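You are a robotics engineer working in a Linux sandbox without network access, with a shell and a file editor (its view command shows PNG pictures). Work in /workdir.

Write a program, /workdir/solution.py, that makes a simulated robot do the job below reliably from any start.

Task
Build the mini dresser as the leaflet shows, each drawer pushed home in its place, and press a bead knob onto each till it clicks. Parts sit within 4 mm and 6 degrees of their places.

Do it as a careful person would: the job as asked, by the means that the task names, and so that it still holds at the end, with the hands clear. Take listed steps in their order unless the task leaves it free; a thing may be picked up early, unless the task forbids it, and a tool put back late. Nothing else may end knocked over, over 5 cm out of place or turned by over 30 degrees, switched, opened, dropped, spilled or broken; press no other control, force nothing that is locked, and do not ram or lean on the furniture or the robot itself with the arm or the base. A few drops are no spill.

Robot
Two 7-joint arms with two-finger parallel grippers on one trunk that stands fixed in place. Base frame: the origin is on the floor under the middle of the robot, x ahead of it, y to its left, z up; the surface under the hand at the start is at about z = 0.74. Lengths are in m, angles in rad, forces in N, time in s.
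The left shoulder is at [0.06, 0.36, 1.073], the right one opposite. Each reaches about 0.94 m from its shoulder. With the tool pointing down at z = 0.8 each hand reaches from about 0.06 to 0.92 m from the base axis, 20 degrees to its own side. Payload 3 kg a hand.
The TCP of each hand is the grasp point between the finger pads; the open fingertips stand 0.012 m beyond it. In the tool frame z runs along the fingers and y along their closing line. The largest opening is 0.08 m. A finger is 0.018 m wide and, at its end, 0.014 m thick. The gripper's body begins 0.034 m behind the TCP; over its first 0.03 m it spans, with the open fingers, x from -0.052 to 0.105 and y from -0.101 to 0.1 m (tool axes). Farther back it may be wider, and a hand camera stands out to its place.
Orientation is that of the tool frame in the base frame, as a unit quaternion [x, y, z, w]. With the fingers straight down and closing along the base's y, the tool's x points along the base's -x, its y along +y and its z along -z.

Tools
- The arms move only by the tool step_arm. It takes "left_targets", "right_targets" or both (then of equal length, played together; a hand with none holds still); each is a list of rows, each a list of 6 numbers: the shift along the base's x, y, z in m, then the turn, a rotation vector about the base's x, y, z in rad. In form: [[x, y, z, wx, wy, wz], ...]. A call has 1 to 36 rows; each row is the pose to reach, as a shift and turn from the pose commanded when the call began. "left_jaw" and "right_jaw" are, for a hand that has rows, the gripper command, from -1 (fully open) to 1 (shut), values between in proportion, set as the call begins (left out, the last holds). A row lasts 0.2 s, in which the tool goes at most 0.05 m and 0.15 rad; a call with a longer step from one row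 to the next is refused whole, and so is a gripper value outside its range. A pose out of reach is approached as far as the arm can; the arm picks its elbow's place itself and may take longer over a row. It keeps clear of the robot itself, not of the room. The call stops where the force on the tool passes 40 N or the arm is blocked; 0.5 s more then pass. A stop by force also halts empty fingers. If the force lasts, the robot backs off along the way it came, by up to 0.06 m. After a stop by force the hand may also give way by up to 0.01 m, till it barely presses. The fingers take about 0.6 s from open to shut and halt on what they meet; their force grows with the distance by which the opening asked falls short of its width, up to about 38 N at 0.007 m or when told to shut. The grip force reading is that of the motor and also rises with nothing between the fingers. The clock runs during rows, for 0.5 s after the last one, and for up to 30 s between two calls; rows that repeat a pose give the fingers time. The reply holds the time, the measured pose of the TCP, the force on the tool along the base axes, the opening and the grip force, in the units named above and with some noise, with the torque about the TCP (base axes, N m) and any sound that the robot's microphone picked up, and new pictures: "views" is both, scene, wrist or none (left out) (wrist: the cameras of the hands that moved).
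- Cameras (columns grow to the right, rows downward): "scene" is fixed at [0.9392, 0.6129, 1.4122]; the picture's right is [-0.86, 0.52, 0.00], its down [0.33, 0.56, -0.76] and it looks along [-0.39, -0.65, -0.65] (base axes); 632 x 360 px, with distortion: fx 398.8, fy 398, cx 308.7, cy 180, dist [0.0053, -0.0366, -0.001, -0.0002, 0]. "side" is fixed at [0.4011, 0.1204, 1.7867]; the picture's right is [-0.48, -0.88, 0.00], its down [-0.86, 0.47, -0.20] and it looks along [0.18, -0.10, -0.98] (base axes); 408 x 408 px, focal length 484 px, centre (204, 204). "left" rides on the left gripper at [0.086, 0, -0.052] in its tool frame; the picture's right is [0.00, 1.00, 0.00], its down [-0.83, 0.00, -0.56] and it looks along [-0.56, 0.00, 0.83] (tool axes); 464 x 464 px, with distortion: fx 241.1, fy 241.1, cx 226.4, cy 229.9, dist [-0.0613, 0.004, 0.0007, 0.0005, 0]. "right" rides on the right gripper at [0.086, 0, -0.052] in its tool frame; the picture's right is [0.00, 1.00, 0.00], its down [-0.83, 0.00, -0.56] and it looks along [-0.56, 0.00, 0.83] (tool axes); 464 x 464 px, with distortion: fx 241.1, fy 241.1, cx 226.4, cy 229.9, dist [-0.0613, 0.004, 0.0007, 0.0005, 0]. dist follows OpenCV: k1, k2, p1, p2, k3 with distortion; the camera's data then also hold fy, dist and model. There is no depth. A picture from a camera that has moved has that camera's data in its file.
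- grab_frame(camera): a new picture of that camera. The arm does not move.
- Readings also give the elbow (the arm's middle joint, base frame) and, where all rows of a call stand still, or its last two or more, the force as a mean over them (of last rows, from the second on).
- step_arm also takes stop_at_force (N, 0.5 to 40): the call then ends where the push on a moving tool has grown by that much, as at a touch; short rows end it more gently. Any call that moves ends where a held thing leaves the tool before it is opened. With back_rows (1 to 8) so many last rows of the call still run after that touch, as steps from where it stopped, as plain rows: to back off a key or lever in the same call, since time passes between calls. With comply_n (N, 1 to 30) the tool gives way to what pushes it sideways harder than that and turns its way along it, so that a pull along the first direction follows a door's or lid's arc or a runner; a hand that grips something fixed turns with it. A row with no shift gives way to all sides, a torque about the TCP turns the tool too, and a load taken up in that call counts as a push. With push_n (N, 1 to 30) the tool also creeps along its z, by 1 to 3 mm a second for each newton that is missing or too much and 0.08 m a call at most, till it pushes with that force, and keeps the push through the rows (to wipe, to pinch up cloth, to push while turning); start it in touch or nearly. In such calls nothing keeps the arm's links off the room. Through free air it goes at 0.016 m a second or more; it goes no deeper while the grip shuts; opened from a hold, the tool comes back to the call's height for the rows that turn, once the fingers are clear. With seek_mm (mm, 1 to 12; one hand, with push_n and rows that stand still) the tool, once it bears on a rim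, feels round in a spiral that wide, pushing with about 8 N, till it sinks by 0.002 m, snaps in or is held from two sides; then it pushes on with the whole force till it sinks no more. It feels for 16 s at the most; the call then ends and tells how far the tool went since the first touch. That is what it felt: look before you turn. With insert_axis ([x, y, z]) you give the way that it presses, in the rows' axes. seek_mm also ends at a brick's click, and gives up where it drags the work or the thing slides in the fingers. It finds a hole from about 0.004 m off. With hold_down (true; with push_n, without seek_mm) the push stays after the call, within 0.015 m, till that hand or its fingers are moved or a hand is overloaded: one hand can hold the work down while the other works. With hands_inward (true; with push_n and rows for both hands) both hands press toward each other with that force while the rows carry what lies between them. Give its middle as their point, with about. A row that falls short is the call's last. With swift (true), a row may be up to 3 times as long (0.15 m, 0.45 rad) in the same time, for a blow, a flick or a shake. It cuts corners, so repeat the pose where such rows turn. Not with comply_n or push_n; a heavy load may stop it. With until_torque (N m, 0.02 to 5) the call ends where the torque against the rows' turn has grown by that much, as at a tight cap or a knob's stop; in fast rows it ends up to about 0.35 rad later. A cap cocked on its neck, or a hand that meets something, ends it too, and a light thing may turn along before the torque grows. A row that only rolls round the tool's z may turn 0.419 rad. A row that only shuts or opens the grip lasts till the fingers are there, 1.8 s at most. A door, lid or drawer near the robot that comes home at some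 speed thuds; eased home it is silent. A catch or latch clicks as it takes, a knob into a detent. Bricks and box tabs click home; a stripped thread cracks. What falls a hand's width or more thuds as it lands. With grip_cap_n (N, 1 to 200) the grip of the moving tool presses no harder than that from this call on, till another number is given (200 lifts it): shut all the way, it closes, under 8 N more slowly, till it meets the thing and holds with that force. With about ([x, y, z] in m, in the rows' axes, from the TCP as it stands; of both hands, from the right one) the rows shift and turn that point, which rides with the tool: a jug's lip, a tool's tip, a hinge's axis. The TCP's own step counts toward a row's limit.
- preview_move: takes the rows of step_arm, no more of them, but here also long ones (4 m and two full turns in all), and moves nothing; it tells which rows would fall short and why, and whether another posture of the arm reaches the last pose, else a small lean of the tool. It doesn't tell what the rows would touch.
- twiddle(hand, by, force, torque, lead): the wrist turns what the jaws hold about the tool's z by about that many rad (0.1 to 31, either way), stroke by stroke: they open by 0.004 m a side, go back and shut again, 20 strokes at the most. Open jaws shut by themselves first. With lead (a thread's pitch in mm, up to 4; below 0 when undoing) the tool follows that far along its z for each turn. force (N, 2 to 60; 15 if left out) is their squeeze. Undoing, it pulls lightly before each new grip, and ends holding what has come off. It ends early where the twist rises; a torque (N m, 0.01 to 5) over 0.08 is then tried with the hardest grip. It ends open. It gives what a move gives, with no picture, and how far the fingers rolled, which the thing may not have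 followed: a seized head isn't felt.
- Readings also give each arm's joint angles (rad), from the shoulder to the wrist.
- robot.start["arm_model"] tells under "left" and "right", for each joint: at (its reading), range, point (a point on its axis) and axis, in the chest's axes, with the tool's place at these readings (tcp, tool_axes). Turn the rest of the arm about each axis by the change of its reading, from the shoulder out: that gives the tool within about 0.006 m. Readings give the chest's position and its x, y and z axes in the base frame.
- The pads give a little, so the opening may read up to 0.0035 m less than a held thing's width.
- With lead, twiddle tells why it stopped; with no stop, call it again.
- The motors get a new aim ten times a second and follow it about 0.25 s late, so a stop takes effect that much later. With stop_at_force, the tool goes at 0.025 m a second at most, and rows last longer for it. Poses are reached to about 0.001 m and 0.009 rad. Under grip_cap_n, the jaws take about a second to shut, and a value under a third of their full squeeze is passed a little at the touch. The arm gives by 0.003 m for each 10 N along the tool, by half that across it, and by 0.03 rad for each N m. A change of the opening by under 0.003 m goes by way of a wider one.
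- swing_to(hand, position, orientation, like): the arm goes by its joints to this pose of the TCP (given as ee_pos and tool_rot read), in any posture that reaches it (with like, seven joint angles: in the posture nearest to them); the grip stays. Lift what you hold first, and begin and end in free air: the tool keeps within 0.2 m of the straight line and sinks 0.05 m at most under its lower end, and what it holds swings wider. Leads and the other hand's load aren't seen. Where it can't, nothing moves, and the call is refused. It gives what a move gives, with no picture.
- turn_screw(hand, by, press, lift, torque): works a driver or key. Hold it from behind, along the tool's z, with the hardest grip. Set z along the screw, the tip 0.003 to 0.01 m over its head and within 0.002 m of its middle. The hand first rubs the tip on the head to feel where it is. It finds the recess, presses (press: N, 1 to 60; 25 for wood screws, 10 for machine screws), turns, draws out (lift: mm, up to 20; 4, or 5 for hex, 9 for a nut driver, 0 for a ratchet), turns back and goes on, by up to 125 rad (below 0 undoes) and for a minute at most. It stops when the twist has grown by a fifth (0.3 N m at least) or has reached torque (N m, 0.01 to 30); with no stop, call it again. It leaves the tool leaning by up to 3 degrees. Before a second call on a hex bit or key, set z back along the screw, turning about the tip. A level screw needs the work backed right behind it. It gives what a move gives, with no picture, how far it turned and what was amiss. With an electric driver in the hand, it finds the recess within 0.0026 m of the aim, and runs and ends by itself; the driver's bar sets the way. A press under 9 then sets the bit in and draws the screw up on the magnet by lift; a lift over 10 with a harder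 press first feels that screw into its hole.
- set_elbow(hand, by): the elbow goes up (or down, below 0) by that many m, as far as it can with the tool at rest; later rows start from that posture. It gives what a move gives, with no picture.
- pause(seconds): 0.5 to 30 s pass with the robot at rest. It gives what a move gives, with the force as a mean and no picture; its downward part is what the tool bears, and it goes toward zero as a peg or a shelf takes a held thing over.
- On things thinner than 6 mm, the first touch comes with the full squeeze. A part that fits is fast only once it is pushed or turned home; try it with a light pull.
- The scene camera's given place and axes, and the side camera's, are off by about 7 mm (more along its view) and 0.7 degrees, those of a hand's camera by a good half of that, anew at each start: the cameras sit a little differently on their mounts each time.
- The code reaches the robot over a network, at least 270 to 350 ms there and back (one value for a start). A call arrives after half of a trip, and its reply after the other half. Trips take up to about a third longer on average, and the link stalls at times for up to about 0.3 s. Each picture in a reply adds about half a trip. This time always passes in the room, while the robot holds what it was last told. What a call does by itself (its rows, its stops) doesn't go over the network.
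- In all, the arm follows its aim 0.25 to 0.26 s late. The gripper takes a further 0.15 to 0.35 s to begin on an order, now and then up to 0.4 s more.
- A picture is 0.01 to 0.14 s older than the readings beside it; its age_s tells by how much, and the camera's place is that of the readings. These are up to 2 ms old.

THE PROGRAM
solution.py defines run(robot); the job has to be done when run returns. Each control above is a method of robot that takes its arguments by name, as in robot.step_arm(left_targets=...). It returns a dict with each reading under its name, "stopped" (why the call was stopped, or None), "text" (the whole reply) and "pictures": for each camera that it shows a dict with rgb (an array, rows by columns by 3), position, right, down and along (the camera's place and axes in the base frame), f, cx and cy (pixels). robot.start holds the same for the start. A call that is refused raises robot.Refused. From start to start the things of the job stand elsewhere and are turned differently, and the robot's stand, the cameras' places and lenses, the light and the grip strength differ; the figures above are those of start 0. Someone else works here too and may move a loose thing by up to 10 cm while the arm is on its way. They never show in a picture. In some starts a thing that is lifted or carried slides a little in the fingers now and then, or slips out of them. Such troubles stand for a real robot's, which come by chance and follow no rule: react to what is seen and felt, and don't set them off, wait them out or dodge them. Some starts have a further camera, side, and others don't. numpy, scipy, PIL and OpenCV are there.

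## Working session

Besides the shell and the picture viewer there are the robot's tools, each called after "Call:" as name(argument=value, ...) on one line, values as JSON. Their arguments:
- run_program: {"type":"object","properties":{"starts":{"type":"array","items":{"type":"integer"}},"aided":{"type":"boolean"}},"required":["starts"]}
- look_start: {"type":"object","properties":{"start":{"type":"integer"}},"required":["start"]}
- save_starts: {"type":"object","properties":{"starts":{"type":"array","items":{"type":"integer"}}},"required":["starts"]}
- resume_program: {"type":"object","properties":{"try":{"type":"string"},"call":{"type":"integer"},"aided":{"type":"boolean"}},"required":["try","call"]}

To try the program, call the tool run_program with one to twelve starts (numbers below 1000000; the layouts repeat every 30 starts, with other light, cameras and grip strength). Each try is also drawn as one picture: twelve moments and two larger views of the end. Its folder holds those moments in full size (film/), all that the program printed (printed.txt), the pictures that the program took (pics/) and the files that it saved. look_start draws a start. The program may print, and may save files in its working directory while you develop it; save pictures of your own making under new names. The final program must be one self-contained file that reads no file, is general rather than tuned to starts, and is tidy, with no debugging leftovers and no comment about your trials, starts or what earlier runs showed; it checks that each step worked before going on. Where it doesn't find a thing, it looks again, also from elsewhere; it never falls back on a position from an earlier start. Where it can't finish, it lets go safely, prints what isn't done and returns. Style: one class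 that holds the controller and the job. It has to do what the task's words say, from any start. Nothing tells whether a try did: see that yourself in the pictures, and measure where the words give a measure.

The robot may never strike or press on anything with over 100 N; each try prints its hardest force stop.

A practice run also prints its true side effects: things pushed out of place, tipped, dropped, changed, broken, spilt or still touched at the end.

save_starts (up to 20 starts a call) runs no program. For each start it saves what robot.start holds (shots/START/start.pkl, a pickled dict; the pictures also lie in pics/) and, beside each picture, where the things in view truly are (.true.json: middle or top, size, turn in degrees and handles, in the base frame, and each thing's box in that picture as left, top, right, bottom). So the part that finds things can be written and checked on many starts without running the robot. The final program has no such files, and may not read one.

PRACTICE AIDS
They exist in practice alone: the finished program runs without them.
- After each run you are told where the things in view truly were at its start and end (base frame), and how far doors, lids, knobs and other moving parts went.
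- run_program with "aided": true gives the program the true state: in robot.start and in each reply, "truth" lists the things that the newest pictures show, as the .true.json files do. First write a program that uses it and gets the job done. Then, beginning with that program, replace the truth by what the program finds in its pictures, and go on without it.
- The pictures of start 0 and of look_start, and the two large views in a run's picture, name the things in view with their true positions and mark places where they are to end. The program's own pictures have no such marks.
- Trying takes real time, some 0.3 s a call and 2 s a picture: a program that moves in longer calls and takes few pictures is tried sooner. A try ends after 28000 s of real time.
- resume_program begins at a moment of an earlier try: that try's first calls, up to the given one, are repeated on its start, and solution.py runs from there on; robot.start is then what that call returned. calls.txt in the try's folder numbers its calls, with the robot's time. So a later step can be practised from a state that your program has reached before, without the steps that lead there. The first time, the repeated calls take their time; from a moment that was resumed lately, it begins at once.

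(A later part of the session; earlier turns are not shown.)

```bash
cd /workdir/w; cat src/a_geo.py src/b_kit.py
```

```text
"""Builds the mini dresser: panels, shelves, top, drawers and bead knobs, in the leaflet's order.

The parts are found by their colour in the hand cameras' pictures and measured by fitting their models to the edges
there. Every fit is made by feel and checked in a new picture. Poses are 4 x 4 matrices in metres; lengths and angles
written as plain numbers are millimetres and degrees.
"""

from contextlib import suppress
from copy import copy
from functools import lru_cache, partial
from itertools import combinations, product, takewhile
from types import SimpleNamespace

import cv2
import numpy as np
from scipy.spatial import ConvexHull
from scipy.spatial.transform import Rotation

MM = 0.001
DEG = np.pi / 180
UNITS = np.repeat([MM, DEG], 3)
X, Y, Z = np.eye(3)
DOWN = np.diag([-1.0, 1.0, -1.0])


# ---------------------------------------------------------------- poses

def frame(position=(0, 0, 0), rotation=np.eye(3)):
    pose = np.eye(4)
    pose[:3, :3], pose[:3, 3] = rotation, position
    return pose


def twist(vector):
    """Pose from a shift and a rotation vector."""
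    return frame(vector[:3], cv2.Rodrigues(np.array(vector[3:], float))[0])


def at(x=0.0, y=0.0, z=0.0, yaw=0.0, pitch=0.0, roll=0.0):
    """Pose from millimetres and degrees."""
    return frame(np.array([x, y, z]) * MM, Rotation.from_euler('ZYX', [yaw, pitch, roll], degrees=True).as_matrix())


def tool(x=0.0, y=0.0, z=0.0, yaw=0.0, tilt=0.0, roll=0.0):
    """Hand pointing down, turned by yaw, then leaned towards +x by tilt and towards +y by roll (mm, degrees)."""
    turn = Rotation.from_euler('XYZ', [roll, -tilt, yaw], degrees=True).as_matrix()
    return frame(np.array([x, y, z]) * MM, turn @ DOWN)


def coordinates(pose, middle):
    """The arguments of tool for a pose, with the yaw within half a turn of middle."""
    roll, tilt, yaw = Rotation.from_matrix(pose[:3, :3] @ DOWN).as_euler('XYZ', degrees=True)
    return np.r_[pose[:3, 3] / MM, (yaw - middle + 180) % 360 + middle - 180, -tilt, roll]


def inverse(pose):
    return frame(-pose[:3, 3] @ pose[:3, :3], pose[:3, :3].T)


def apply(pose, points):
    return np.asarray(points) @ pose[:3, :3].T + pose[:3, 3]


def moved(pose, shift):
    return frame(pose[:3, 3] + shift, pose[:3, :3])


def raised(pose, height):
    return moved(pose, height * MM * Z)


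def gap(start, end):
    """Shift and rotation vector that lead from one pose to another."""
    return np.r_[end[:3, 3] - start[:3, 3], Rotation.from_matrix(end[:3, :3] @ start[:3, :3].T).as_rotvec()]


def stepped(pose, step):
    """A pose changed by a shift and a rotation vector, as gap gives them."""
    return frame(pose[:3, 3] + step[:3], twist(step)[:3, :3] @ pose[:3, :3])


def offset(reference, pose):
    """Shift in mm and turn in degrees of a pose, in the axes of a reference."""
    return gap(np.eye(4), inverse(reference) @ pose) / UNITS


def apart(one, other):
    """Distance in mm and angle in degrees between two poses."""
    return np.linalg.norm(offset(one, other).reshape(2, 3), axis=1)


def unit(vectors):
    return vectors / (np.linalg.norm(vectors, axis=-1, keepdims=True) + 1e-12)


# ---------------------------------------------------------------- shapes

# Typical log(R/G), log(G/B) of each material.
CHROMA = {'wood': (0.17, 0.23), 'white': (0.02, -0.05), 'yellow': (0.09, 0.69), 'orange': (0.45, 0.53),
          'teal': (-0.69, 0.1), 'blue': (-0.52, -0.47), 'purple': (0.35, -0.58), 'pink': (0.6, -0.33),
          'brown': (0.38, 0.1), 'groove': (0.09, 0.69), 'hand': (0.0, 0.0)}
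PAINTS = list(CHROMA)


def solid(corners, paint, faces=None):
    """Convex body with corners in mm; faces may give the paint of the two faces across one axis."""
    corners = np.array(corners, float) * MM
    planes = np.unique(ConvexHull(corners).equations.round(7) + 0.0, axis=0)
    touches = np.abs(corners @ planes[:, :3].T + planes[:, 3]) < 1e-6
    edges = [(corners[i], corners[j]) for i, j in combinations(range(len(corners)), 2)
             if (touches[i] & touches[j]).sum() > 1]
    paints = np.full(len(planes), PAINTS.index(paint))
    if faces:
        paints[np.abs(planes[:, :3] @ faces[0]) > 0.99] = PAINTS.index(faces[1])
    return SimpleNamespace(corners=corners, planes=planes, edges=np.array(edges), paints=paints)


def box(x, y, z, paint, faces=None):
    """Each extent is a (low, high) pair or a half width."""
    return solid(list(product(*[span if np.ndim(span) else (-span, span) for span in (x, y, z)])), paint, faces)


def thing(name, paint, solids, **more):
    corners = np.vstack([body.corners for body in solids])
    outline = np.vstack([np.linspace(a, b, int(np.linalg.norm(b - a) / (4 * MM)) + 2)
                         for body in solids for a, b in body.edges])
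    return SimpleNamespace(name=name, paint=paint, solids=solids, corners=corners, outline=outline, pose=None,
                           stand=None, loose=False, handled=False, doubted=False, oriented=False, misses=[],
                           radius=np.linalg.norm(corners, axis=1).max(), **more)


def cast(things, origin, rays):
    """First surface met by each unit ray: distance, index of the thing, paint and normal."""
    hit = SimpleNamespace(depth=np.full(len(rays), 9.0), index=np.full(len(rays), -1),
                          paint=np.zeros(len(rays), int), normal=np.zeros((len(rays), 3)))
    for index, item in enumerate(things):
        start, local = apply(inverse(item.pose), origin), rays @ item.pose[:3, :3]
        near = np.flatnonzero(start @ start - (local @ start) ** 2 < item.radius ** 2)
        local = local[near]
        for body in item.solids if len(near) else ():
            slope = local @ body.planes[:, :3].T + 1e-12
            reach = -(body.planes[:, :3] @ start + body.planes[:, 3]) / slope
            enter = np.where(slope < 0, reach, -9.0)
            first = enter.max(1)
            met = (first > 0) & (first < np.where(slope < 0, 9.0, reach).min(1)) & (first < hit.depth[near])
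            face, ray = enter[met].argmax(1), near[met]
            hit.depth[ray], hit.index[ray], hit.paint[ray] = first[met], index, body.paints[face]
            hit.normal[ray] = body.planes[face, :3] @ item.pose[:3, :3].T
    return hit


def clearance(movers, things):
    """Least distance between two groups of things, up to 2 cm; negative where they overlap."""
    least = 0.02
    for pair in product(movers, things):
        if np.linalg.norm(pair[0].pose[:3, 3] - pair[1].pose[:3, 3]) < pair[0].radius + pair[1].radius + least:
            for one, other in pair, pair[::-1]:
                points = apply(inverse(one.pose) @ other.pose, other.outline)
                points = points[((points > one.corners.min(0) - least) & (points < one.corners.max(0) + least)).all(1)]
                for body in one.solids if len(points) else ():
                    least = min(least, (points @ body.planes[:, :3].T + body.planes[:, 3]).max(1).min())
    return least


# ---------------------------------------------------------------- pictures

MOUNT = frame([0.0863, 0, -0.0518], Rotation.from_euler('ZY', [90, 0], degrees=True).as_matrix())
MOUNT[:3, :3] = Rotation.from_euler('Y', -34.22, degrees=True).as_matrix() @ MOUNT[:3, :3]


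def viewpoint(target, distance, yaw=0.0, lean=0.0):
    """Tool pose whose camera looks at a point from a distance in mm."""
    pose = at(yaw=yaw) @ tool(tilt=lean)
    return moved(pose, target - apply(pose @ MOUNT, distance * MM * Z))


def project(view, points, camera=None):
    """Pixels of points in the base frame; points far outside the field of view are sent off the picture."""
    camera = view.camera if camera is None else camera
    local = (points - camera[:3, 3]) @ camera[:3, :3]
    x, y = np.clip(local[:, :2] / np.maximum(local[:, 2:], 1e-4), -1.5, 1.5).T
    k1, k2, p1, p2, k3 = view.distortion
    r = x * x + y * y
    radial = 1 + r * (k1 + r * (k2 + r * k3))
    return np.c_[x * radial + 2 * p1 * x * y + p2 * (r + 2 * x * x),
                 y * radial + 2 * p2 * x * y + p1 * (r + 2 * y * y)] * view.focal + view.centre


def sight(view, pixels):
    """Unit rays through pixels, in the base frame."""
    flat = ((np.reshape(pixels, (-1, 1, 2)) - view.centre) / view.focal).astype(np.float64)
    flat = cv2.undistortPoints(flat, np.eye(3), view.distortion).reshape(-1, 2)
    return unit(np.c_[flat, np.ones(len(flat))]) @ view.camera[:3, :3].T


def on_level(view, pixels, height):
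    """Where the rays through pixels meet a level plane."""
    rays, origin = sight(view, pixels), view.camera[:3, 3]
    return origin + rays * ((height - origin[2]) / np.minimum(rays[:, 2], -0.02))[:, None]


def develop(picture, tint=None):
    """A picture with its lens data, its camera's given pose, and its log-chroma planes, balanced on the board.

    The tint is the camera's colour cast as far as it is known; else the grey gripper at the lower edge gives it.
    """
    rgb = cv2.GaussianBlur(picture['rgb'].astype(np.float32), (0, 0), 0.7)
    logs = np.log(cv2.GaussianBlur(rgb, (0, 0), 0.7) + 4)
    chroma = logs[..., :2] - logs[..., 1:]
    if tint is None:
        tint = np.median(chroma[-12:, 150:-150], (0, 1)) - np.float32((0.025, -0.03))
    wooden = (np.abs(chroma - tint - CHROMA['wood']) < 0.11).all(2)
    level = np.median(rgb.max(2))
    if wooden.mean() > 0.03:
        tint = np.median(chroma[wooden], 0) - np.float32(CHROMA['wood'])
        level = np.percentile(rgb[wooden].max(1), 70)
    chroma -= tint
    chroma *= 0.7 / np.maximum(np.linalg.norm(chroma, axis=2, keepdims=True), 0.7)
    left, _, right = np.linalg.svd(np.array([picture['right'], picture['down'], picture['along']]).T)
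    given = frame(picture['position'], left @ right)
    return SimpleNamespace(rgb=rgb, chroma=chroma, tint=tint, level=level, given=given, camera=given,
                           size=np.array(rgb.shape[1::-1]), centre=np.array([picture['cx'], picture['cy']]),
                           focal=np.array([picture['f'], picture.get('fy', picture['f'])]),
                           distortion=np.array(picture.get('dist', np.zeros(5)), float), blind=[], masks={})


def find_edges(view, item, others, reach):
    """Pairs the visible edges of a thing with the edges in the picture within reach pixels of them.

    Returns points in the thing's frame, the pixels found for them, the edge normals there,
    and how many points were looked for.
    """
    edges = np.vstack([body.edges for body in item.solids])
    ends = project(view, apply(item.pose, edges.reshape(-1, 3))).reshape(-1, 2, 2)
    length = np.linalg.norm(ends[:, 1] - ends[:, 0], axis=1)
    counts = np.where(length < 4, 0, np.clip(length / 4, 3, 30)).astype(int)
    which = np.repeat(np.arange(len(edges)), counts)
    share = np.concatenate([np.arange(1, count + 1) / (count + 1) for count in counts])
    direction = edges[which, 1] - edges[which, 0]
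    local = edges[which, 0] + share[:, None] * direction
    points, tangent, origin = apply(item.pose, local), unit(direction) @ item.pose[:3, :3].T, view.camera[:3, 3]
    pixels, distance = project(view, points), np.linalg.norm(points - origin, axis=1)
    aside = unit(np.cross(tangent, points - origin)) * (1.3 * distance / view.focal[0])[:, None]
    scene = [item] + others + view.blind
    on, before, after = (cast(scene, origin, unit(points + side * aside - origin)) for side in (0, -1, 1))
    mine = [(hit.index == 0) & (hit.depth < distance + 0.02) for hit in (before, after)]
    step = np.array(list(CHROMA.values()))
    step = step[after.paint] - step[before.paint]
    contrast = np.linalg.norm(step, axis=1)
    differ = ((before.paint != after.paint) | ((before.normal * after.normal).sum(1) < 0.8)
              | (np.abs(before.depth - after.depth) > 0.02))
    keep = ((on.depth > distance - 0.7 * MM) & (mine[0] | mine[1]) & differ
            & (pixels > 4).all(1) & (pixels < view.size - 5).all(1))
    for hit in before, after:
        keep &= (hit.index == 0) | (hit.depth > distance - 3 * MM)
    if reach > 2.5 and (keep & (contrast > 0.3)).sum() > 0.3 * keep.sum():
        keep &= contrast > 0.3
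    local, points, pixels, step, contrast = (a[keep] for a in (local, points, pixels, step, contrast))
    if not keep.any():
        return local, pixels, pixels, 0
    along = unit(project(view, points + tangent[keep] * 1e-4) - pixels)
    normal = along[:, ::-1] * [1, -1]
    normal *= np.sign(((project(view, points + aside[keep]) - pixels) * normal).sum(1))[:, None]

    offsets = np.arange(-reach - 2, reach + 2.01, 0.5)

    def profile(image):
        line = pixels[:, None] + offsets[:, None] * normal[:, None]
        return np.mean([cv2.remap(image, (line + side * along[:, None]).astype(np.float32), None, cv2.INTER_CUBIC,
                                  borderMode=cv2.BORDER_REPLICATE) for side in (-1, 0, 1)], 0)

    rgb, chroma = profile(view.rgb), profile(view.chroma)
    slope = np.linalg.norm(rgb[:, 2:] - rgb[:, :-2], axis=2)[:, 2:-2]
    peak = (slope[:, 1:-1] >= slope[:, :-2]) & (slope[:, 1:-1] >= slope[:, 2:]) & (slope[:, 1:-1] > 2.5)
    fitting = ((chroma[:, 8:] - chroma[:, :-8]) * step[:, None]).sum(2) / (contrast[:, None] ** 2 + 1e-9)
    fitting = np.where(contrast[:, None] > 0.3, np.clip(fitting - 0.05, 0, 0.6), 1)
    merit = peak * np.sqrt(slope[:, 1:-1]) * fitting * np.exp(-0.5 * (offsets[4:-4] / reach) ** 2)
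    row, best = np.arange(len(merit)), merit.argmax(1)
    a, b, c = (slope[row, best + i] for i in range(3))
    shift = offsets[4:-4][best] + 0.25 * (a - c) / np.minimum(a - 2 * b + c, -1e-6)
    found = merit[row, best] > 0
    return local[found], (pixels + shift[:, None] * normal)[found], normal[found], len(found)


def solve(misfit, spread, guess, scale):
    """Robust least squares for pixel misfits, with a prior of the given spread about zero."""
    free = np.flatnonzero(spread)
    guess = guess.copy()
    errors = misfit(guess)
    slopes = np.array([(misfit(guess + 1e-6 * np.eye(len(guess))[i]) - errors) * 1e6 for i in free])
    prior, change = 1 / np.asarray(spread)[free] ** 2, np.zeros(len(free))
    for width in scale * np.array([3, 2, 1.5, 1, 1, 1]):
        weighted = slopes / (1 + ((errors + change @ slopes) / width) ** 2) / max(scale, 0.7) ** 2
        change = -np.linalg.solve(weighted @ slopes.T + np.diag(prior), weighted @ errors + prior * guess[free])
    guess[free] += change
    return guess


# ---------------------------------------------------------------- the kit

def clipped(a, b, cut_a, cut_b):
    """Outline of a rectangle with half sizes a and b whose corners are cut off."""
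    return [(u * s, v * t) for u, v in ((a, b - cut_b), (a - cut_a, b)) for s in (-1, 1) for t in (-1, 1)]


def grooves(level, half):
    """The four grooves of the plinth or the top, as dark marks on its face."""
    z = (level - 0.02, level + 0.02)
    return ([box((-45.5, 35.5), (y - half, y + half), z, 'groove') for y in (-60.5, 0, 60.5)]
            + [box((41.5 - half, 41.5 + half), 64, z, 'groove')])


def panel_shape(half, rails=()):
    body = solid([(x, y, z) for x, z in clipped(half, 57, 2, 2) for y in (-2.5, 2.5)], 'wood', (Y, 'purple'))
    return [body] + [solid([(x * end, y * side, z) for x, z in ((34, -4), (27.5, 1)) for end in (-1, 1)
                            for y in (2.5, 8.5)], 'wood') for side in rails]


def drawer_shape(paint):
    return [box((-37.5, -32.5), 27, 21, paint), box((42.5, 45.5), 26, (-21, 14), paint),
            box((-32.5, 45.5), (23, 26), (-21, 14), paint), box((-32.5, 45.5), (-26, -23), (-21, 14), paint),
            box((-32.5, 42.5), 23, (-20.9, -18), paint, (Z, 'white')), box((-44.8, -37.5), 2.1, 2.1, 'brown')]


def bead_shape():
    rings = ((8.5, 8.1), (-5, 8.1), (-8.6, 5.7))
    return [solid([(x, y, z) for x, r in rings for y, z in clipped(r, r, 0.586 * r, 0.586 * r)], 'brown')]


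def make_kit():
    """The parts by name. Each has its seat in the plinth's frame: top centre, x to the back, y to the left."""
    shelf = [solid([(x, y, z) for x, y in clipped(41.5, 27, 7, 2.5) for z in (-2.5, 2.5)], 'wood', (Z, 'white'))]
    top = [box(53, 76, 6, 'yellow'), box(6.5, 22, (6, 21), 'wood')] + grooves(-6, 5.5)
    kit = [thing('plinth', 'yellow', [box(53, 76, (-18, 0), 'yellow')] + grooves(0, 3), seat=at(), rest=18),
           thing('back panel', 'purple', panel_shape(63.5), seat=at(41.5, 0, 43, yaw=90), rest=57),
           thing('right panel', 'purple', panel_shape(40, [1]), seat=at(-5, -60.5, 43), rest=57),
           thing('middle panel', 'purple', panel_shape(40, [1, -1]), seat=at(-5, 0, 43), rest=57),
           thing('left panel', 'purple', panel_shape(40, [-1]), seat=at(-5, 60.5, 43), rest=57),
           thing('right shelf', 'white', shelf, seat=at(-3.5, -30.25, 46.5), rest=11.5),
           thing('left shelf', 'white', shelf, seat=at(-3.5, 30.25, 46.5), rest=11.5),
           thing('top', 'yellow', top, seat=at(0, 0, 98), rest=6)]
    places = {'pink': (30.25, 21), 'teal': (-30.25, 21), 'orange': (30.25, 70), 'blue': (-30.25, 70)}
    kit += [thing(f'{paint} drawer', paint, drawer_shape(paint), seat=at(-6.5, y, z), rest=21)
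            for paint, (y, z) in places.items()]
    kit += [thing(f'{paint} knob', 'brown', bead_shape(), seat=at(-53, y, z), rest=8.1)
            for paint, (y, z) in places.items()]
    return {part.name: part for part in kit}


def rack_under(part):
    """The frame in which a panel stands, or the two bars on which a shelf lies."""
    rack = thing('rack', 'wood', [box(part.corners[:, 0].max() / MM + 7, 10, (-57, -45), 'wood')]
                 if part.paint == 'purple' else [box((x - 4, x + 4), 20, (-11.5, -2.5), 'wood') for x in (-25, 25)])
    rack.pose = part.pose
    return rack


@lru_cache(None)
def hand_shape(opening):
    """The gripper with its camera and wrist, in the tool frame; opening in mm."""
    half = opening / 2
    shank = ((9.5, 1, -7), (9.5, 15, -7), (12, 3, -35), (12, 28, -35))
    fingers = [body for side in (-1, 1) for body in (
        box(9.5, sorted((side * half, side * (half + 14))), (-7, 12), 'hand'),
        solid([(x * end, side * (half + y), z) for x, y, z in shank for end in (-1, 1)], 'hand'))]
    palm = solid([(x * end, y, z) for x, z in ((20, -34), (30, -90)) for end in (-1, 1) for y in (-101, 101)], 'hand')
    camera = solid([(x, y, z) for x, z in ((96, -46), (113, -70), (95, -83), (77, -59)) for y in (-13, 13)], 'hand')
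    return thing('hand', 'hand', fingers + [palm, camera, box((-52, -20), 17, (-90, -43), 'hand'),
                                            box(50, 50, (-240, -90), 'hand')])
```

```bash
cd /workdir/w; cat src/c_fit.py; sed -n 1,260p src/d_robot.py
```

```text
# ---------------------------------------------------------------- finding and measuring

# Doubt about the pose of a flat part that may lie propped up on something.
PROPPED = (5, 5, 8, 6, 6, 4)


def refine(item, views, others, spread, reaches=(6, 3, 1.5, 1.5)):
    """Moves a thing onto its edges in the pictures; spread is its doubt in mm and degrees along its own axes.

    Returns the share of its visible edges that were found in place.
    """
    spread = spread * UNITS
    prior, guess, support = item.pose, np.zeros(6), 0.0
    for reach in reaches:
        found = [find_edges(view, item, others, reach) for view in views]

        def misfit(change):
            pose = prior @ twist(change)
            return np.concatenate([((project(view, apply(pose, local)) - pixels) * normals).sum(1)
                                   for view, (local, pixels, normals, _) in zip(views, found)])

        guess = solve(misfit, spread, guess, max(0.35, reach / 5))
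        item.pose = prior @ twist(guess)
        support = (np.abs(misfit(guess)) < 0.8).sum() / max(sum(edges[3] for edges in found), 12)
    return support


def paint_mask(view, paint):
    """True where a picture shows this paint."""
    if paint not in view.masks:
        a, b = view.chroma[..., 0], view.chroma[..., 1]
        light = np.clip(view.rgb.max(2), 0, 255).astype(np.uint8)
        if paint == 'white':
            mask = np.linalg.norm(view.chroma - CHROMA['white'], axis=2) < 0.14
        elif paint == 'brown':
            mask = (light < 0.57 * view.level) & (a > b + 0.02) & (a > 0.15) & (b > -0.08) & (a < 0.58)
        else:
            hues = np.array([np.arctan2(*CHROMA[name][::-1]) for name in PAINTS[2:8]])
            mask = np.cos(np.arctan2(b, a)[..., None] - hues).argmax(2) == PAINTS.index(paint) - 2
            mask &= np.hypot(a, b) > (0.53 if paint in ('yellow', 'orange') else 0.35)
            if paint == 'yellow':
                mask &= light > 0.55 * cv2.dilate(light, np.ones((7, 7)))
        view.masks[paint] = mask
    return view.masks[paint]


def overlap(item, view, others):
    """How well a thing accounts for its paint in the picture, from 0 to 1."""
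    corners = project(view, apply(item.pose, item.corners))
    low, high = corners.min(0), corners.max(0)
    margin = 0.1 * (high - low).max()
    low, high = np.maximum(low - margin, 0).astype(int), np.minimum(high + margin, view.size).astype(int)
    if (high - low < 5).any():
        return 0.0
    step = int(np.sqrt((high - low).prod() / 1500)) + 1
    pixels = np.mgrid[low[0]:high[0]:step, low[1]:high[1]:step].reshape(2, -1).T
    hit = cast([item] + others + view.blind, view.camera[:3, 3], sight(view, pixels))
    due = (hit.index == 0) & (hit.paint == PAINTS.index(item.paint))
    seen = paint_mask(view, item.paint)[pixels[:, 1], pixels[:, 0]] & (hit.index <= 0)
    return (due & seen).sum() / max((due | seen).sum(), 30)


def halves(view, pixels, floor):
    """Splits a patch in which two things may touch."""
    flat = on_level(view, pixels, floor)[:, :2]
    flat -= flat.mean(0)
    first = flat @ np.linalg.eigh(flat.T @ flat)[1][:, 1] > 0
    for _ in range(8):
        one, other = flat[first].mean(0), flat[~first].mean(0)
        first = (flat - (one + other) / 2) @ (one - other) > 0
    return [pixels[first], pixels[~first]]


def patches(view, paint, others, floor):
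    """Pixels of each patch of a paint that the other things, where they stand above the floor, do not account for."""
    labels = cv2.connectedComponents(paint_mask(view, paint).astype(np.uint8), connectivity=4)[1]
    for label in 1 + np.flatnonzero(np.bincount(labels.ravel())[1:] > 25):
        whole = np.argwhere(labels == label)[:, ::-1]
        for pixels in [whole] + (halves(view, whole, floor) if paint == 'yellow' else []):
            origin, rays = view.camera[:3, 3], sight(view, pixels[::len(pixels) // 100 + 1])
            hit = cast(others + view.blind, origin, rays)
            on_yellow = (hit.paint == PAINTS.index('yellow')) & (paint == 'white')
            if ((origin[2] + hit.depth * rays[:, 2] < floor) | on_yellow).mean() > 0.4:
                yield pixels


def standing_guesses(item, view, pixels, floor):
    """Poses of a panel on edge whose top edge bounds a patch."""
    foot = view.camera[:2, 3]
    flat = (on_level(view, pixels, floor + 2 * item.rest * MM)[:, :2] - foot).astype(np.float32)
    hull = cv2.approxPolyDP(cv2.convexHull(flat), 4 * MM, True)[:, 0]
    a, b = max(zip(hull, np.roll(hull, -1, 0)), key=lambda side: np.linalg.det(side))
    along = unit(b - a)
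    middle = foot + (a + b) / 2 + 3 * MM * along[::-1] * [1, -1]
    if abs(np.linalg.norm(b - a) / np.ptp(item.corners[:, 0]) - 1) > 0.25:
        return []
    along *= np.sign(along @ item.seat[:2, 0])
    return [at(*middle / MM, floor / MM + item.rest, np.arctan2(along[1], along[0]) / DEG)]


def lying_guesses(item, view, pixels, floor):
    """Poses of a thing at rest, one for each turn, whose outline is centred on a patch."""
    def middle(points):
        hull = cv2.moments(cv2.convexHull(points.astype(np.float32)))
        return on_level(view, np.array([hull['m10'], hull['m01']]) / (hull['m00'] + 1e-9), level)[0], hull['m00']

    level = floor + item.rest * MM
    centre, area = middle(pixels)
    guesses = []
    for yaw in range(-180, 180, 10):
        pose = moved(at(yaw=yaw), centre)
        drawn, due = middle(project(view, apply(pose, item.corners)))
        if 0.45 < area / (due + 1) < 1.5:
            guesses.append(moved(pose, centre - drawn))
    return guesses


def propped_guesses(item, view, pixels):
    """Poses of a flat rectangular part, at any slope, whose corners lie on those of a patch."""
    rays = sight(view, cv2.convexHull(pixels)) @ view.camera[:3, :3]
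    hull = cv2.approxPolyDP((rays[:, :2] / rays[:, 2:]).astype(np.float32), 0.005, True)[:, 0]
    if len(hull) < 4:
        return []
    starts = np.c_[hull, np.ones(len(hull))]
    ends = np.roll(starts, -1, 0)
    sides = np.cross(starts, ends)[np.sort(np.linalg.norm(ends - starts, axis=1).argsort()[-4:])]
    corners = np.cross(sides, np.roll(sides, 1, 0))
    face = item.corners.max(0) * [(1, 1, 0), (1, -1, 0), (-1, -1, 0), (-1, 1, 0)]
    guesses = []
    for turn in 0, 1:
        flat = np.roll(corners[:, :2] / (corners[:, 2:] + 1e-12), turn, 0).copy()
        _, turns, shifts, _ = cv2.solvePnPGeneric(face, flat, np.eye(3), None, flags=cv2.SOLVEPNP_IPPE)
        guesses += [view.camera @ twist(np.r_[shift, turn].ravel()) for turn, shift in zip(turns, shifts)]
    return [pose for pose in guesses if pose[2, 2] > 0.4]


def spot(item, view, others, floor, allowed=lambda position: True):
    """Searches a whole picture for a thing at rest. Returns a score from 0 to 1 and the best pose."""
    trial, found = copy(item), [(0.0, None)]
    standing, fallen_shelf = item.paint == 'purple', item.paint == 'white' and item.handled

    def rated(pose):
        trial.pose = pose
        return overlap(trial, view, others)

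    for pixels in patches(view, item.paint, others, floor):
        guesses = (standing_guesses if standing else lying_guesses)(item, view, pixels, floor)
        if guesses and allowed(guesses[0][:3, 3]):
            guess = max(guesses, key=rated)
            for yaw in [0] if standing else range(0, 360, 45 if item.paint == 'brown' else 180):
                if rated(guess @ at(yaw=yaw)) > 0.3:
                    support = refine(trial, [view], others, (8, 8, 1, 0, 0, 15), (10, 5, 2.5, 1.5))
                    if item.name == 'top' or fallen_shelf:
                        support = refine(trial, [view], others, PROPPED, (8, 5, 2.5, 1.5, 1.5))
                    found.append((support * rated(trial.pose), trial.pose))
        for guess in propped_guesses(item, view, pixels) if fallen_shelf else ():
            if allowed(guess[:3, 3]) and 0 < guess[2, 3] - floor < 0.07 and rated(guess) > 0.7:
                score = refine(trial, [view], others, PROPPED, (8, 5, 2.5, 1.5, 1.5)) * rated(trial.pose)
                if score > 0.72:
                    found.append((score - 0.05, trial.pose))
    return max(found, key=lambda pair: pair[0])


def calibrate(views, plinth):
    """Fits the camera's error on its mount together with the plinth's place. Returns the error and the support."""
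    spread = np.r_[(4, 4, 7, 0.8, 0.8, 0.8) * UNITS, (20, 20, 0, 0, 0, 5) * UNITS]
    prior, guess = plinth.pose, np.zeros(12)
    for reach in 16, 8, 4, 2, 1.5:
        found = [find_edges(view, plinth, [], reach) for view in views]

        def misfit(change):
            mount, pose = twist(change[:6]), prior @ twist(change[6:])
            return np.concatenate([((project(view, apply(pose, local), view.given @ mount) - pixels) * normals).sum(1)
                                   for view, (local, pixels, normals, _) in zip(views, found)])

        guess = solve(misfit, spread, guess, max(0.3, reach / 5))
        plinth.pose = prior @ twist(guess[6:])
        for view in views:
            view.camera = view.given @ twist(guess[:6])
    return twist(guess[:6]), (np.abs(misfit(guess)) < 0.8).sum() / max(sum(edges[3] for edges in found), 12)


def shade(view, pose, points):
    """Mean brightness at points given in mm in a thing's frame."""
    pixels = project(view, apply(pose, np.array(points) * MM)).astype(np.float32)
    return cv2.remap(view.rgb, pixels[None], None, cv2.INTER_LINEAR, borderMode=cv2.BORDER_REPLICATE).mean()


# ---------------------------------------------------------------- the robot

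BOARD_HEIGHT = 0.748
ATTEMPTS = 12
STALLS = 6
FOUND = 0.3
FRONT = (-180, 40)
KNOB_GRIP = tool(-7.7, 0, 9.2, *FRONT)
HANDOVERS = (-160, 0), (-185, 0), (-170, -50), (-170, 50)
LAY_BYS = (-145, 0), (-145, -40), (-165, 130), (-165, 250)


class DresserBuilder:
    """The left hand assembles. The right hand watches it and passes it the parts that lie on the right.

    A step that goes wrong raises RuntimeError and is begun again from what the cameras then show.
    """

    def __init__(self, robot):
        self.robot = robot
        self.kit = make_kit()
        self.plinth = self.kit['plinth']
        self.built, self.racks, self.clicked = [], [], False
        self.left, self.right = self.hands = [
            SimpleNamespace(name=name, side=side, mount=np.eye(4), bias=np.zeros(3), load=None, strained=False)
            for name, side in (('left', 1), ('right', -1))]
        self.read(robot.start)
        for hand in self.hands:
            first = develop(robot.start['pictures'][hand.name])
            shift = offset(hand.pose @ MOUNT, first.given)[:3]
            hand.lens, hand.tint = MOUNT @ at(*shift * (np.abs(shift) > 2)), first.tint
            self.view(hand, robot.start)
            hand.aim = hand.pose

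    # ------------------------------------------------------------ moving

    def read(self, reply):
        self.text = reply['text']
        if 'snap' in self.text or 'pop' in self.text:
            self.clicked = self.text.rfind('snap') > self.text.rfind('pop')
        for hand in self.hands:
            turn = Rotation.from_quat(reply[f'{hand.name}_tool_rot']).as_matrix()
            hand.force = np.array(reply[f'{hand.name}_wrist_force'])
            hand.joints = reply[f'{hand.name}_joint angles']
            hand.opening = reply[f'{hand.name}_gripper_width'] / MM
            self.update(hand, frame(reply[f'{hand.name}_ee_pos'] + hand.bias, turn))

    @staticmethod
    def update(hand, pose):
        hand.pose = pose
        if hand.load:
            hand.load.pose = pose @ hand.hold

    @staticmethod
    def route(hand, poses, pace, eased=True):
        """Poses that lead through the given ones, at most pace mm and a fifth as many degrees apart."""
        stops, path = [coordinates(pose, -70 * hand.side) for pose in poses], []
        for start, end in zip(stops, stops[1:]):
            rows = max(np.linalg.norm(end[:3] - start[:3]) / pace, np.abs(end[3:] - start[3:]).sum() / 8)
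            if rows > 0.001:
                share = np.linspace(0, 1, int(rows * (1.5 if eased else 1)) + 2)[1:]
                share = share * share * (3 - 2 * share) if eased else share
                path += [tool(*(start + part * (end - start))) for part in share]
        return path or poses[-1:]

    def play(self, hand, path, **options):
        """Sends a path to the arm and keeps track of the commanded pose. Returns whether it ended at a touch."""
        while path:
            rows = list(takewhile(lambda row: np.linalg.norm(row[3:]) < 2.8, (gap(hand.aim, p) for p in path[:36])))
            reply = self.robot.step_arm(**{f'{hand.name}_targets': [row.tolist() for row in rows]}, **options)
            self.read(reply)
            touched, reached = 'changed by as much as was asked' in self.text, path[len(rows) - 1]
            if touched:
                line = unit(rows[-1][:3])
                reached = moved(hand.aim, line * (line @ gap(hand.aim, hand.pose)[:3]))
            stopped = bool(reply['stopped']) and not touched
            astray = stopped or (apart(reached, hand.pose) > (5, 3)).any()
            hand.aim, path = hand.pose if astray else reached, path[len(rows):]
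            if astray: self.mark('short', hand.name, self.text)  #DBG
            if not touched and np.linalg.norm(hand.force) < 2 and np.abs(rows[-1][:3]).max() > 3 * MM:
                hand.aim = stepped(hand.aim, gap(hand.aim, hand.pose) / 4)
            self.mark('aim', hand.name, hand.aim, hand.pose, touched)  #DBG
            self.check_load(hand)
            short = astray and ('out of reach' in self.text or 'blocked' in self.text)
            hand.strained |= short
            if stopped or short and hand.load:
                raise RuntimeError(f'the {hand.name} arm {"fell short" if short else "was stopped"}')
            if touched or astray:
                return touched
        return False

    def check_load(self, hand):
        part = hand.load
        if part and not part.loose and (hand.opening < hand.width - 2.5 or 'left the tool' in self.text):
            part.loose = True
            self.read(self.robot.pause(seconds=1))
            if hand.opening < 2:
                hand.load = None
            raise RuntimeError(f'the {part.name} slipped {"in" if hand.load else "out of"} the fingers')

    def move(self, hand, *poses, pace=45, **options):
        return self.play(hand, self.route(hand, [hand.aim, *poses], pace), **options)

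    def feel(self, hand, goal, force, pace):
        """Goes straight towards a pose, pace mm a row, till the given force is met."""
        return self.play(hand, self.route(hand, [hand.aim, goal], pace, eased=False), stop_at_force=force)

    def trim(self, hand, goal):
        """Gently closes the measured gap to a pose near by."""
        for _ in range(2):
            if ((apart(hand.pose, goal) < (0.6, 0.3)).all()
                    or self.feel(hand, stepped(hand.aim, gap(hand.pose, goal)), 4, 1.2)):
                return

    def creep(self, goal, force, dip=0):
        """Pushes the left hand in short steps, giving way to what presses from the side.

        It pushes towards the dresser's back, or downward with a dip of 90 degrees.
        Returns whether it got to the goal, or a knob clicked, before the push passed the given force.
        """
        hand, axes = self.left, (self.plinth.pose @ at(pitch=dip))[:3, :3]
        for _ in range(30):
            way, felt = gap(hand.pose, goal)[:3] @ axes / MM, hand.force @ axes
            self.mark('creep', way, felt)  #DBG
            if way[0] < 0.4 or self.clicked:
                return True
            if felt[0] < -force:
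                break
            aside = np.where(np.abs(felt) > 1.5, 0.12 * felt, 0.6 * way)
            self.play(hand, [moved(hand.aim, axes @ np.clip([way[0], *aside[1:]], -0.8, 0.8) * MM)] * 2)
        return False

    @staticmethod
    def jaw(hand, opening):
        return {} if opening is None else {f'{hand.name}_jaw': 1 - opening / 40}

    def open(self, hand, opening):
        """Sets the fingers' opening in mm; 0 grips."""
        hand.load = None
        self.play(hand, [hand.aim] * 2, **self.jaw(hand, opening))

    @staticmethod
    def body(hand, pose=None, opening=0):
        shape = copy(hand_shape(round(max(opening, hand.opening) if pose is None else opening)))
        shape.pose = hand.pose if pose is None else pose
        return shape

    def around(self, *parts):
        """The located parts other than these."""
        return [other for other in self.kit.values()
                if other.pose is not None and not other.loose and not any(other is part for part in parts)]

    def room(self, hand, pose, opening, ignore=None):
        """Clearance in mm of the hand and its load at a pose."""
        movers = [self.body(hand, pose, opening)]
        if hand.load:
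            movers.append(copy(hand.load))
            movers[1].pose = pose @ hand.hold
        other = self.right if hand is self.left else self.left
        things = self.around(hand.load, ignore) + self.racks + [self.body(other)]
        lowest = min(apply(mover.pose, mover.corners)[:, 2].min() for mover in movers)
        return min(clearance(movers, things), lowest - self.floor() + 8 * MM) / MM

    def travel(self, hand, goal, opening=None, **options):
        """Goes to a pose by the lowest way that is free. Returns whether it ended at a touch."""
        if (apart(hand.aim, goal) < 1).all() and (opening is None or abs(opening - hand.opening) < 2):
            return False
        widest = max(hand.opening, opening or 0)
        first, last = self.room(hand, hand.aim, widest), self.room(hand, goal, widest)
        start, end = (coordinates(pose, -70 * hand.side) for pose in (hand.aim, goal))
        ways = [[goal]]
        for height in max(start[2], end[2]) + np.array([0, 25, 55, 95, 140]):
            up, over = (tool(*stop[:2], height, *stop[3:]) for stop in (start, end))
            turn = (start[3:] + end[3:]) / 2
            ways += [[up, *corner, over, goal] for corner in (
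                [], [tool(start[0], end[1], height, *turn)], [tool(end[0], start[1], height, *turn)])]
        for wanted, way in product((min(last, 9), min(first, last, 2)), ways):
            if all(self.room(hand, pose, widest) + 1 > min(wanted, first + apart(hand.aim, pose)[0] / 4)
                   for pose in self.route(hand, [hand.aim, *way], 12, False)):
                return self.move(hand, *way, **self.jaw(hand, opening), **options)
        raise RuntimeError(f'the {hand.name} hand has no free way')

    def rise(self, hand):
        """Takes a hand high into free air, leaning it forward if its wrist is at its end. Returns whether it did."""
        for lean in 0, 20, 20:
            stop = coordinates(hand.aim, -70 * hand.side) + (0, 0, 0, 0, lean, 0)
            with suppress(RuntimeError, self.robot.Refused):
                if lean and self.room(hand, tool(*stop), hand.opening) > 5:
                    self.move(hand, tool(*stop))
                self.travel(hand, self.plinth.pose @ tool(self.suited(-60, -160), 230 * hand.side, 260, *stop[3:]))
            if hand.pose[2, 3] > self.site(0, 0, 220)[2]:
                return True
        return False

    def unwind(self, hand):
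        """Swings an arm back to its posture of the start if it fell short or has wound itself up."""
        if (hand.strained or abs(hand.joints[2]) > 1 or hand.joints[4] * hand.side > 1.3) and self.rise(hand):
            with suppress(self.robot.Refused):
                self.mark('unwind', hand.name, hand.joints)  #DBG
                self.read(self.robot.swing_to(hand=hand.name, position=[0.5, 0.28 * hand.side, 1.05],
                                              orientation=[0, 1, 0, 0],
                                              like=list(self.robot.start[f'{hand.name}_joint angles'])))
                hand.aim, hand.strained = hand.pose, False
                self.mark('unwound', hand.name, hand.joints)  #DBG
            self.check_load(hand)

    def reaches(self, hand, *poses):
        rows = np.array([gap(hand.aim, pose) for pose in self.route(hand, [hand.aim, *poses], 45, False)[::-4][::-1]])
        for before, row in zip(rows, rows[1:]):
            if np.linalg.norm(row[3:] - before[3:]) > np.pi:
                row[3:] -= 2 * np.pi * unit(row[3:])
        try:
            return 'fall short' not in self.robot.preview_move(**{f'{hand.name}_targets': rows.tolist()})['text']
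        except self.robot.Refused:
            return False

    def can_work(self, hand, goal, opening, part):
        """Whether the hand can come down to a pose at a part."""
        return (abs(coordinates(goal, -70 * hand.side)[3] + 70 * hand.side) < 165 and goal[2, 2] < -0.7
                and all(self.room(hand, raised(goal, height), opening, part) > 3 for height in (0, 20, 40, 65))
                and self.reaches(hand, raised(goal, 65), goal))

    # ------------------------------------------------------------ looking

    def floor(self):
        return BOARD_HEIGHT if self.plinth.pose is None else self.plinth.pose[2, 3] - self.plinth.rest * MM

    def site(self, x, y, z):
        """A point given in mm from the middle of the plinth's upper face."""
        return apply(self.plinth.pose, np.array([x, y, z]) * MM)

    def suited(self, near, far):
        """A value between those that suit a plinth near to the robot and one far from it."""
        return np.interp(self.plinth.pose[0, 3], (0.54, 0.7), (near, far))

    def seat(self, part):
        return self.plinth.pose @ part.seat

    def on_board(self, position):
        x, y, _ = apply(inverse(self.plinth.pose), position) / MM
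        return -330 < x < 95 and abs(y) < 480

    def view(self, hand, reply):
        view = develop(reply['pictures'][hand.name], hand.tint)
        view.camera = view.given @ hand.mount
        pose = view.given @ inverse(hand.lens)
        hand.bias = hand.bias + gap(hand.pose, pose)[:3]
        self.update(hand, pose)
        view.blind = [self.body(other) for other in self.hands]
        self.seen = getattr(self, 'seen', 0) + 1; view.number = self.seen; self.mark('view', view.number, hand.name, view.camera, [(h.pose, h.opening) for h in self.hands])  #DBG
        return view

    def look(self, hand, goal=None, opening=None):
        if goal is not None:
            self.travel(hand, goal, opening)
        return self.view(hand, self.robot.grab_frame(camera=hand.name))

    def fit(self, part, views, spread, reaches=(6, 3, 1.5, 1.5), least=FOUND):
```

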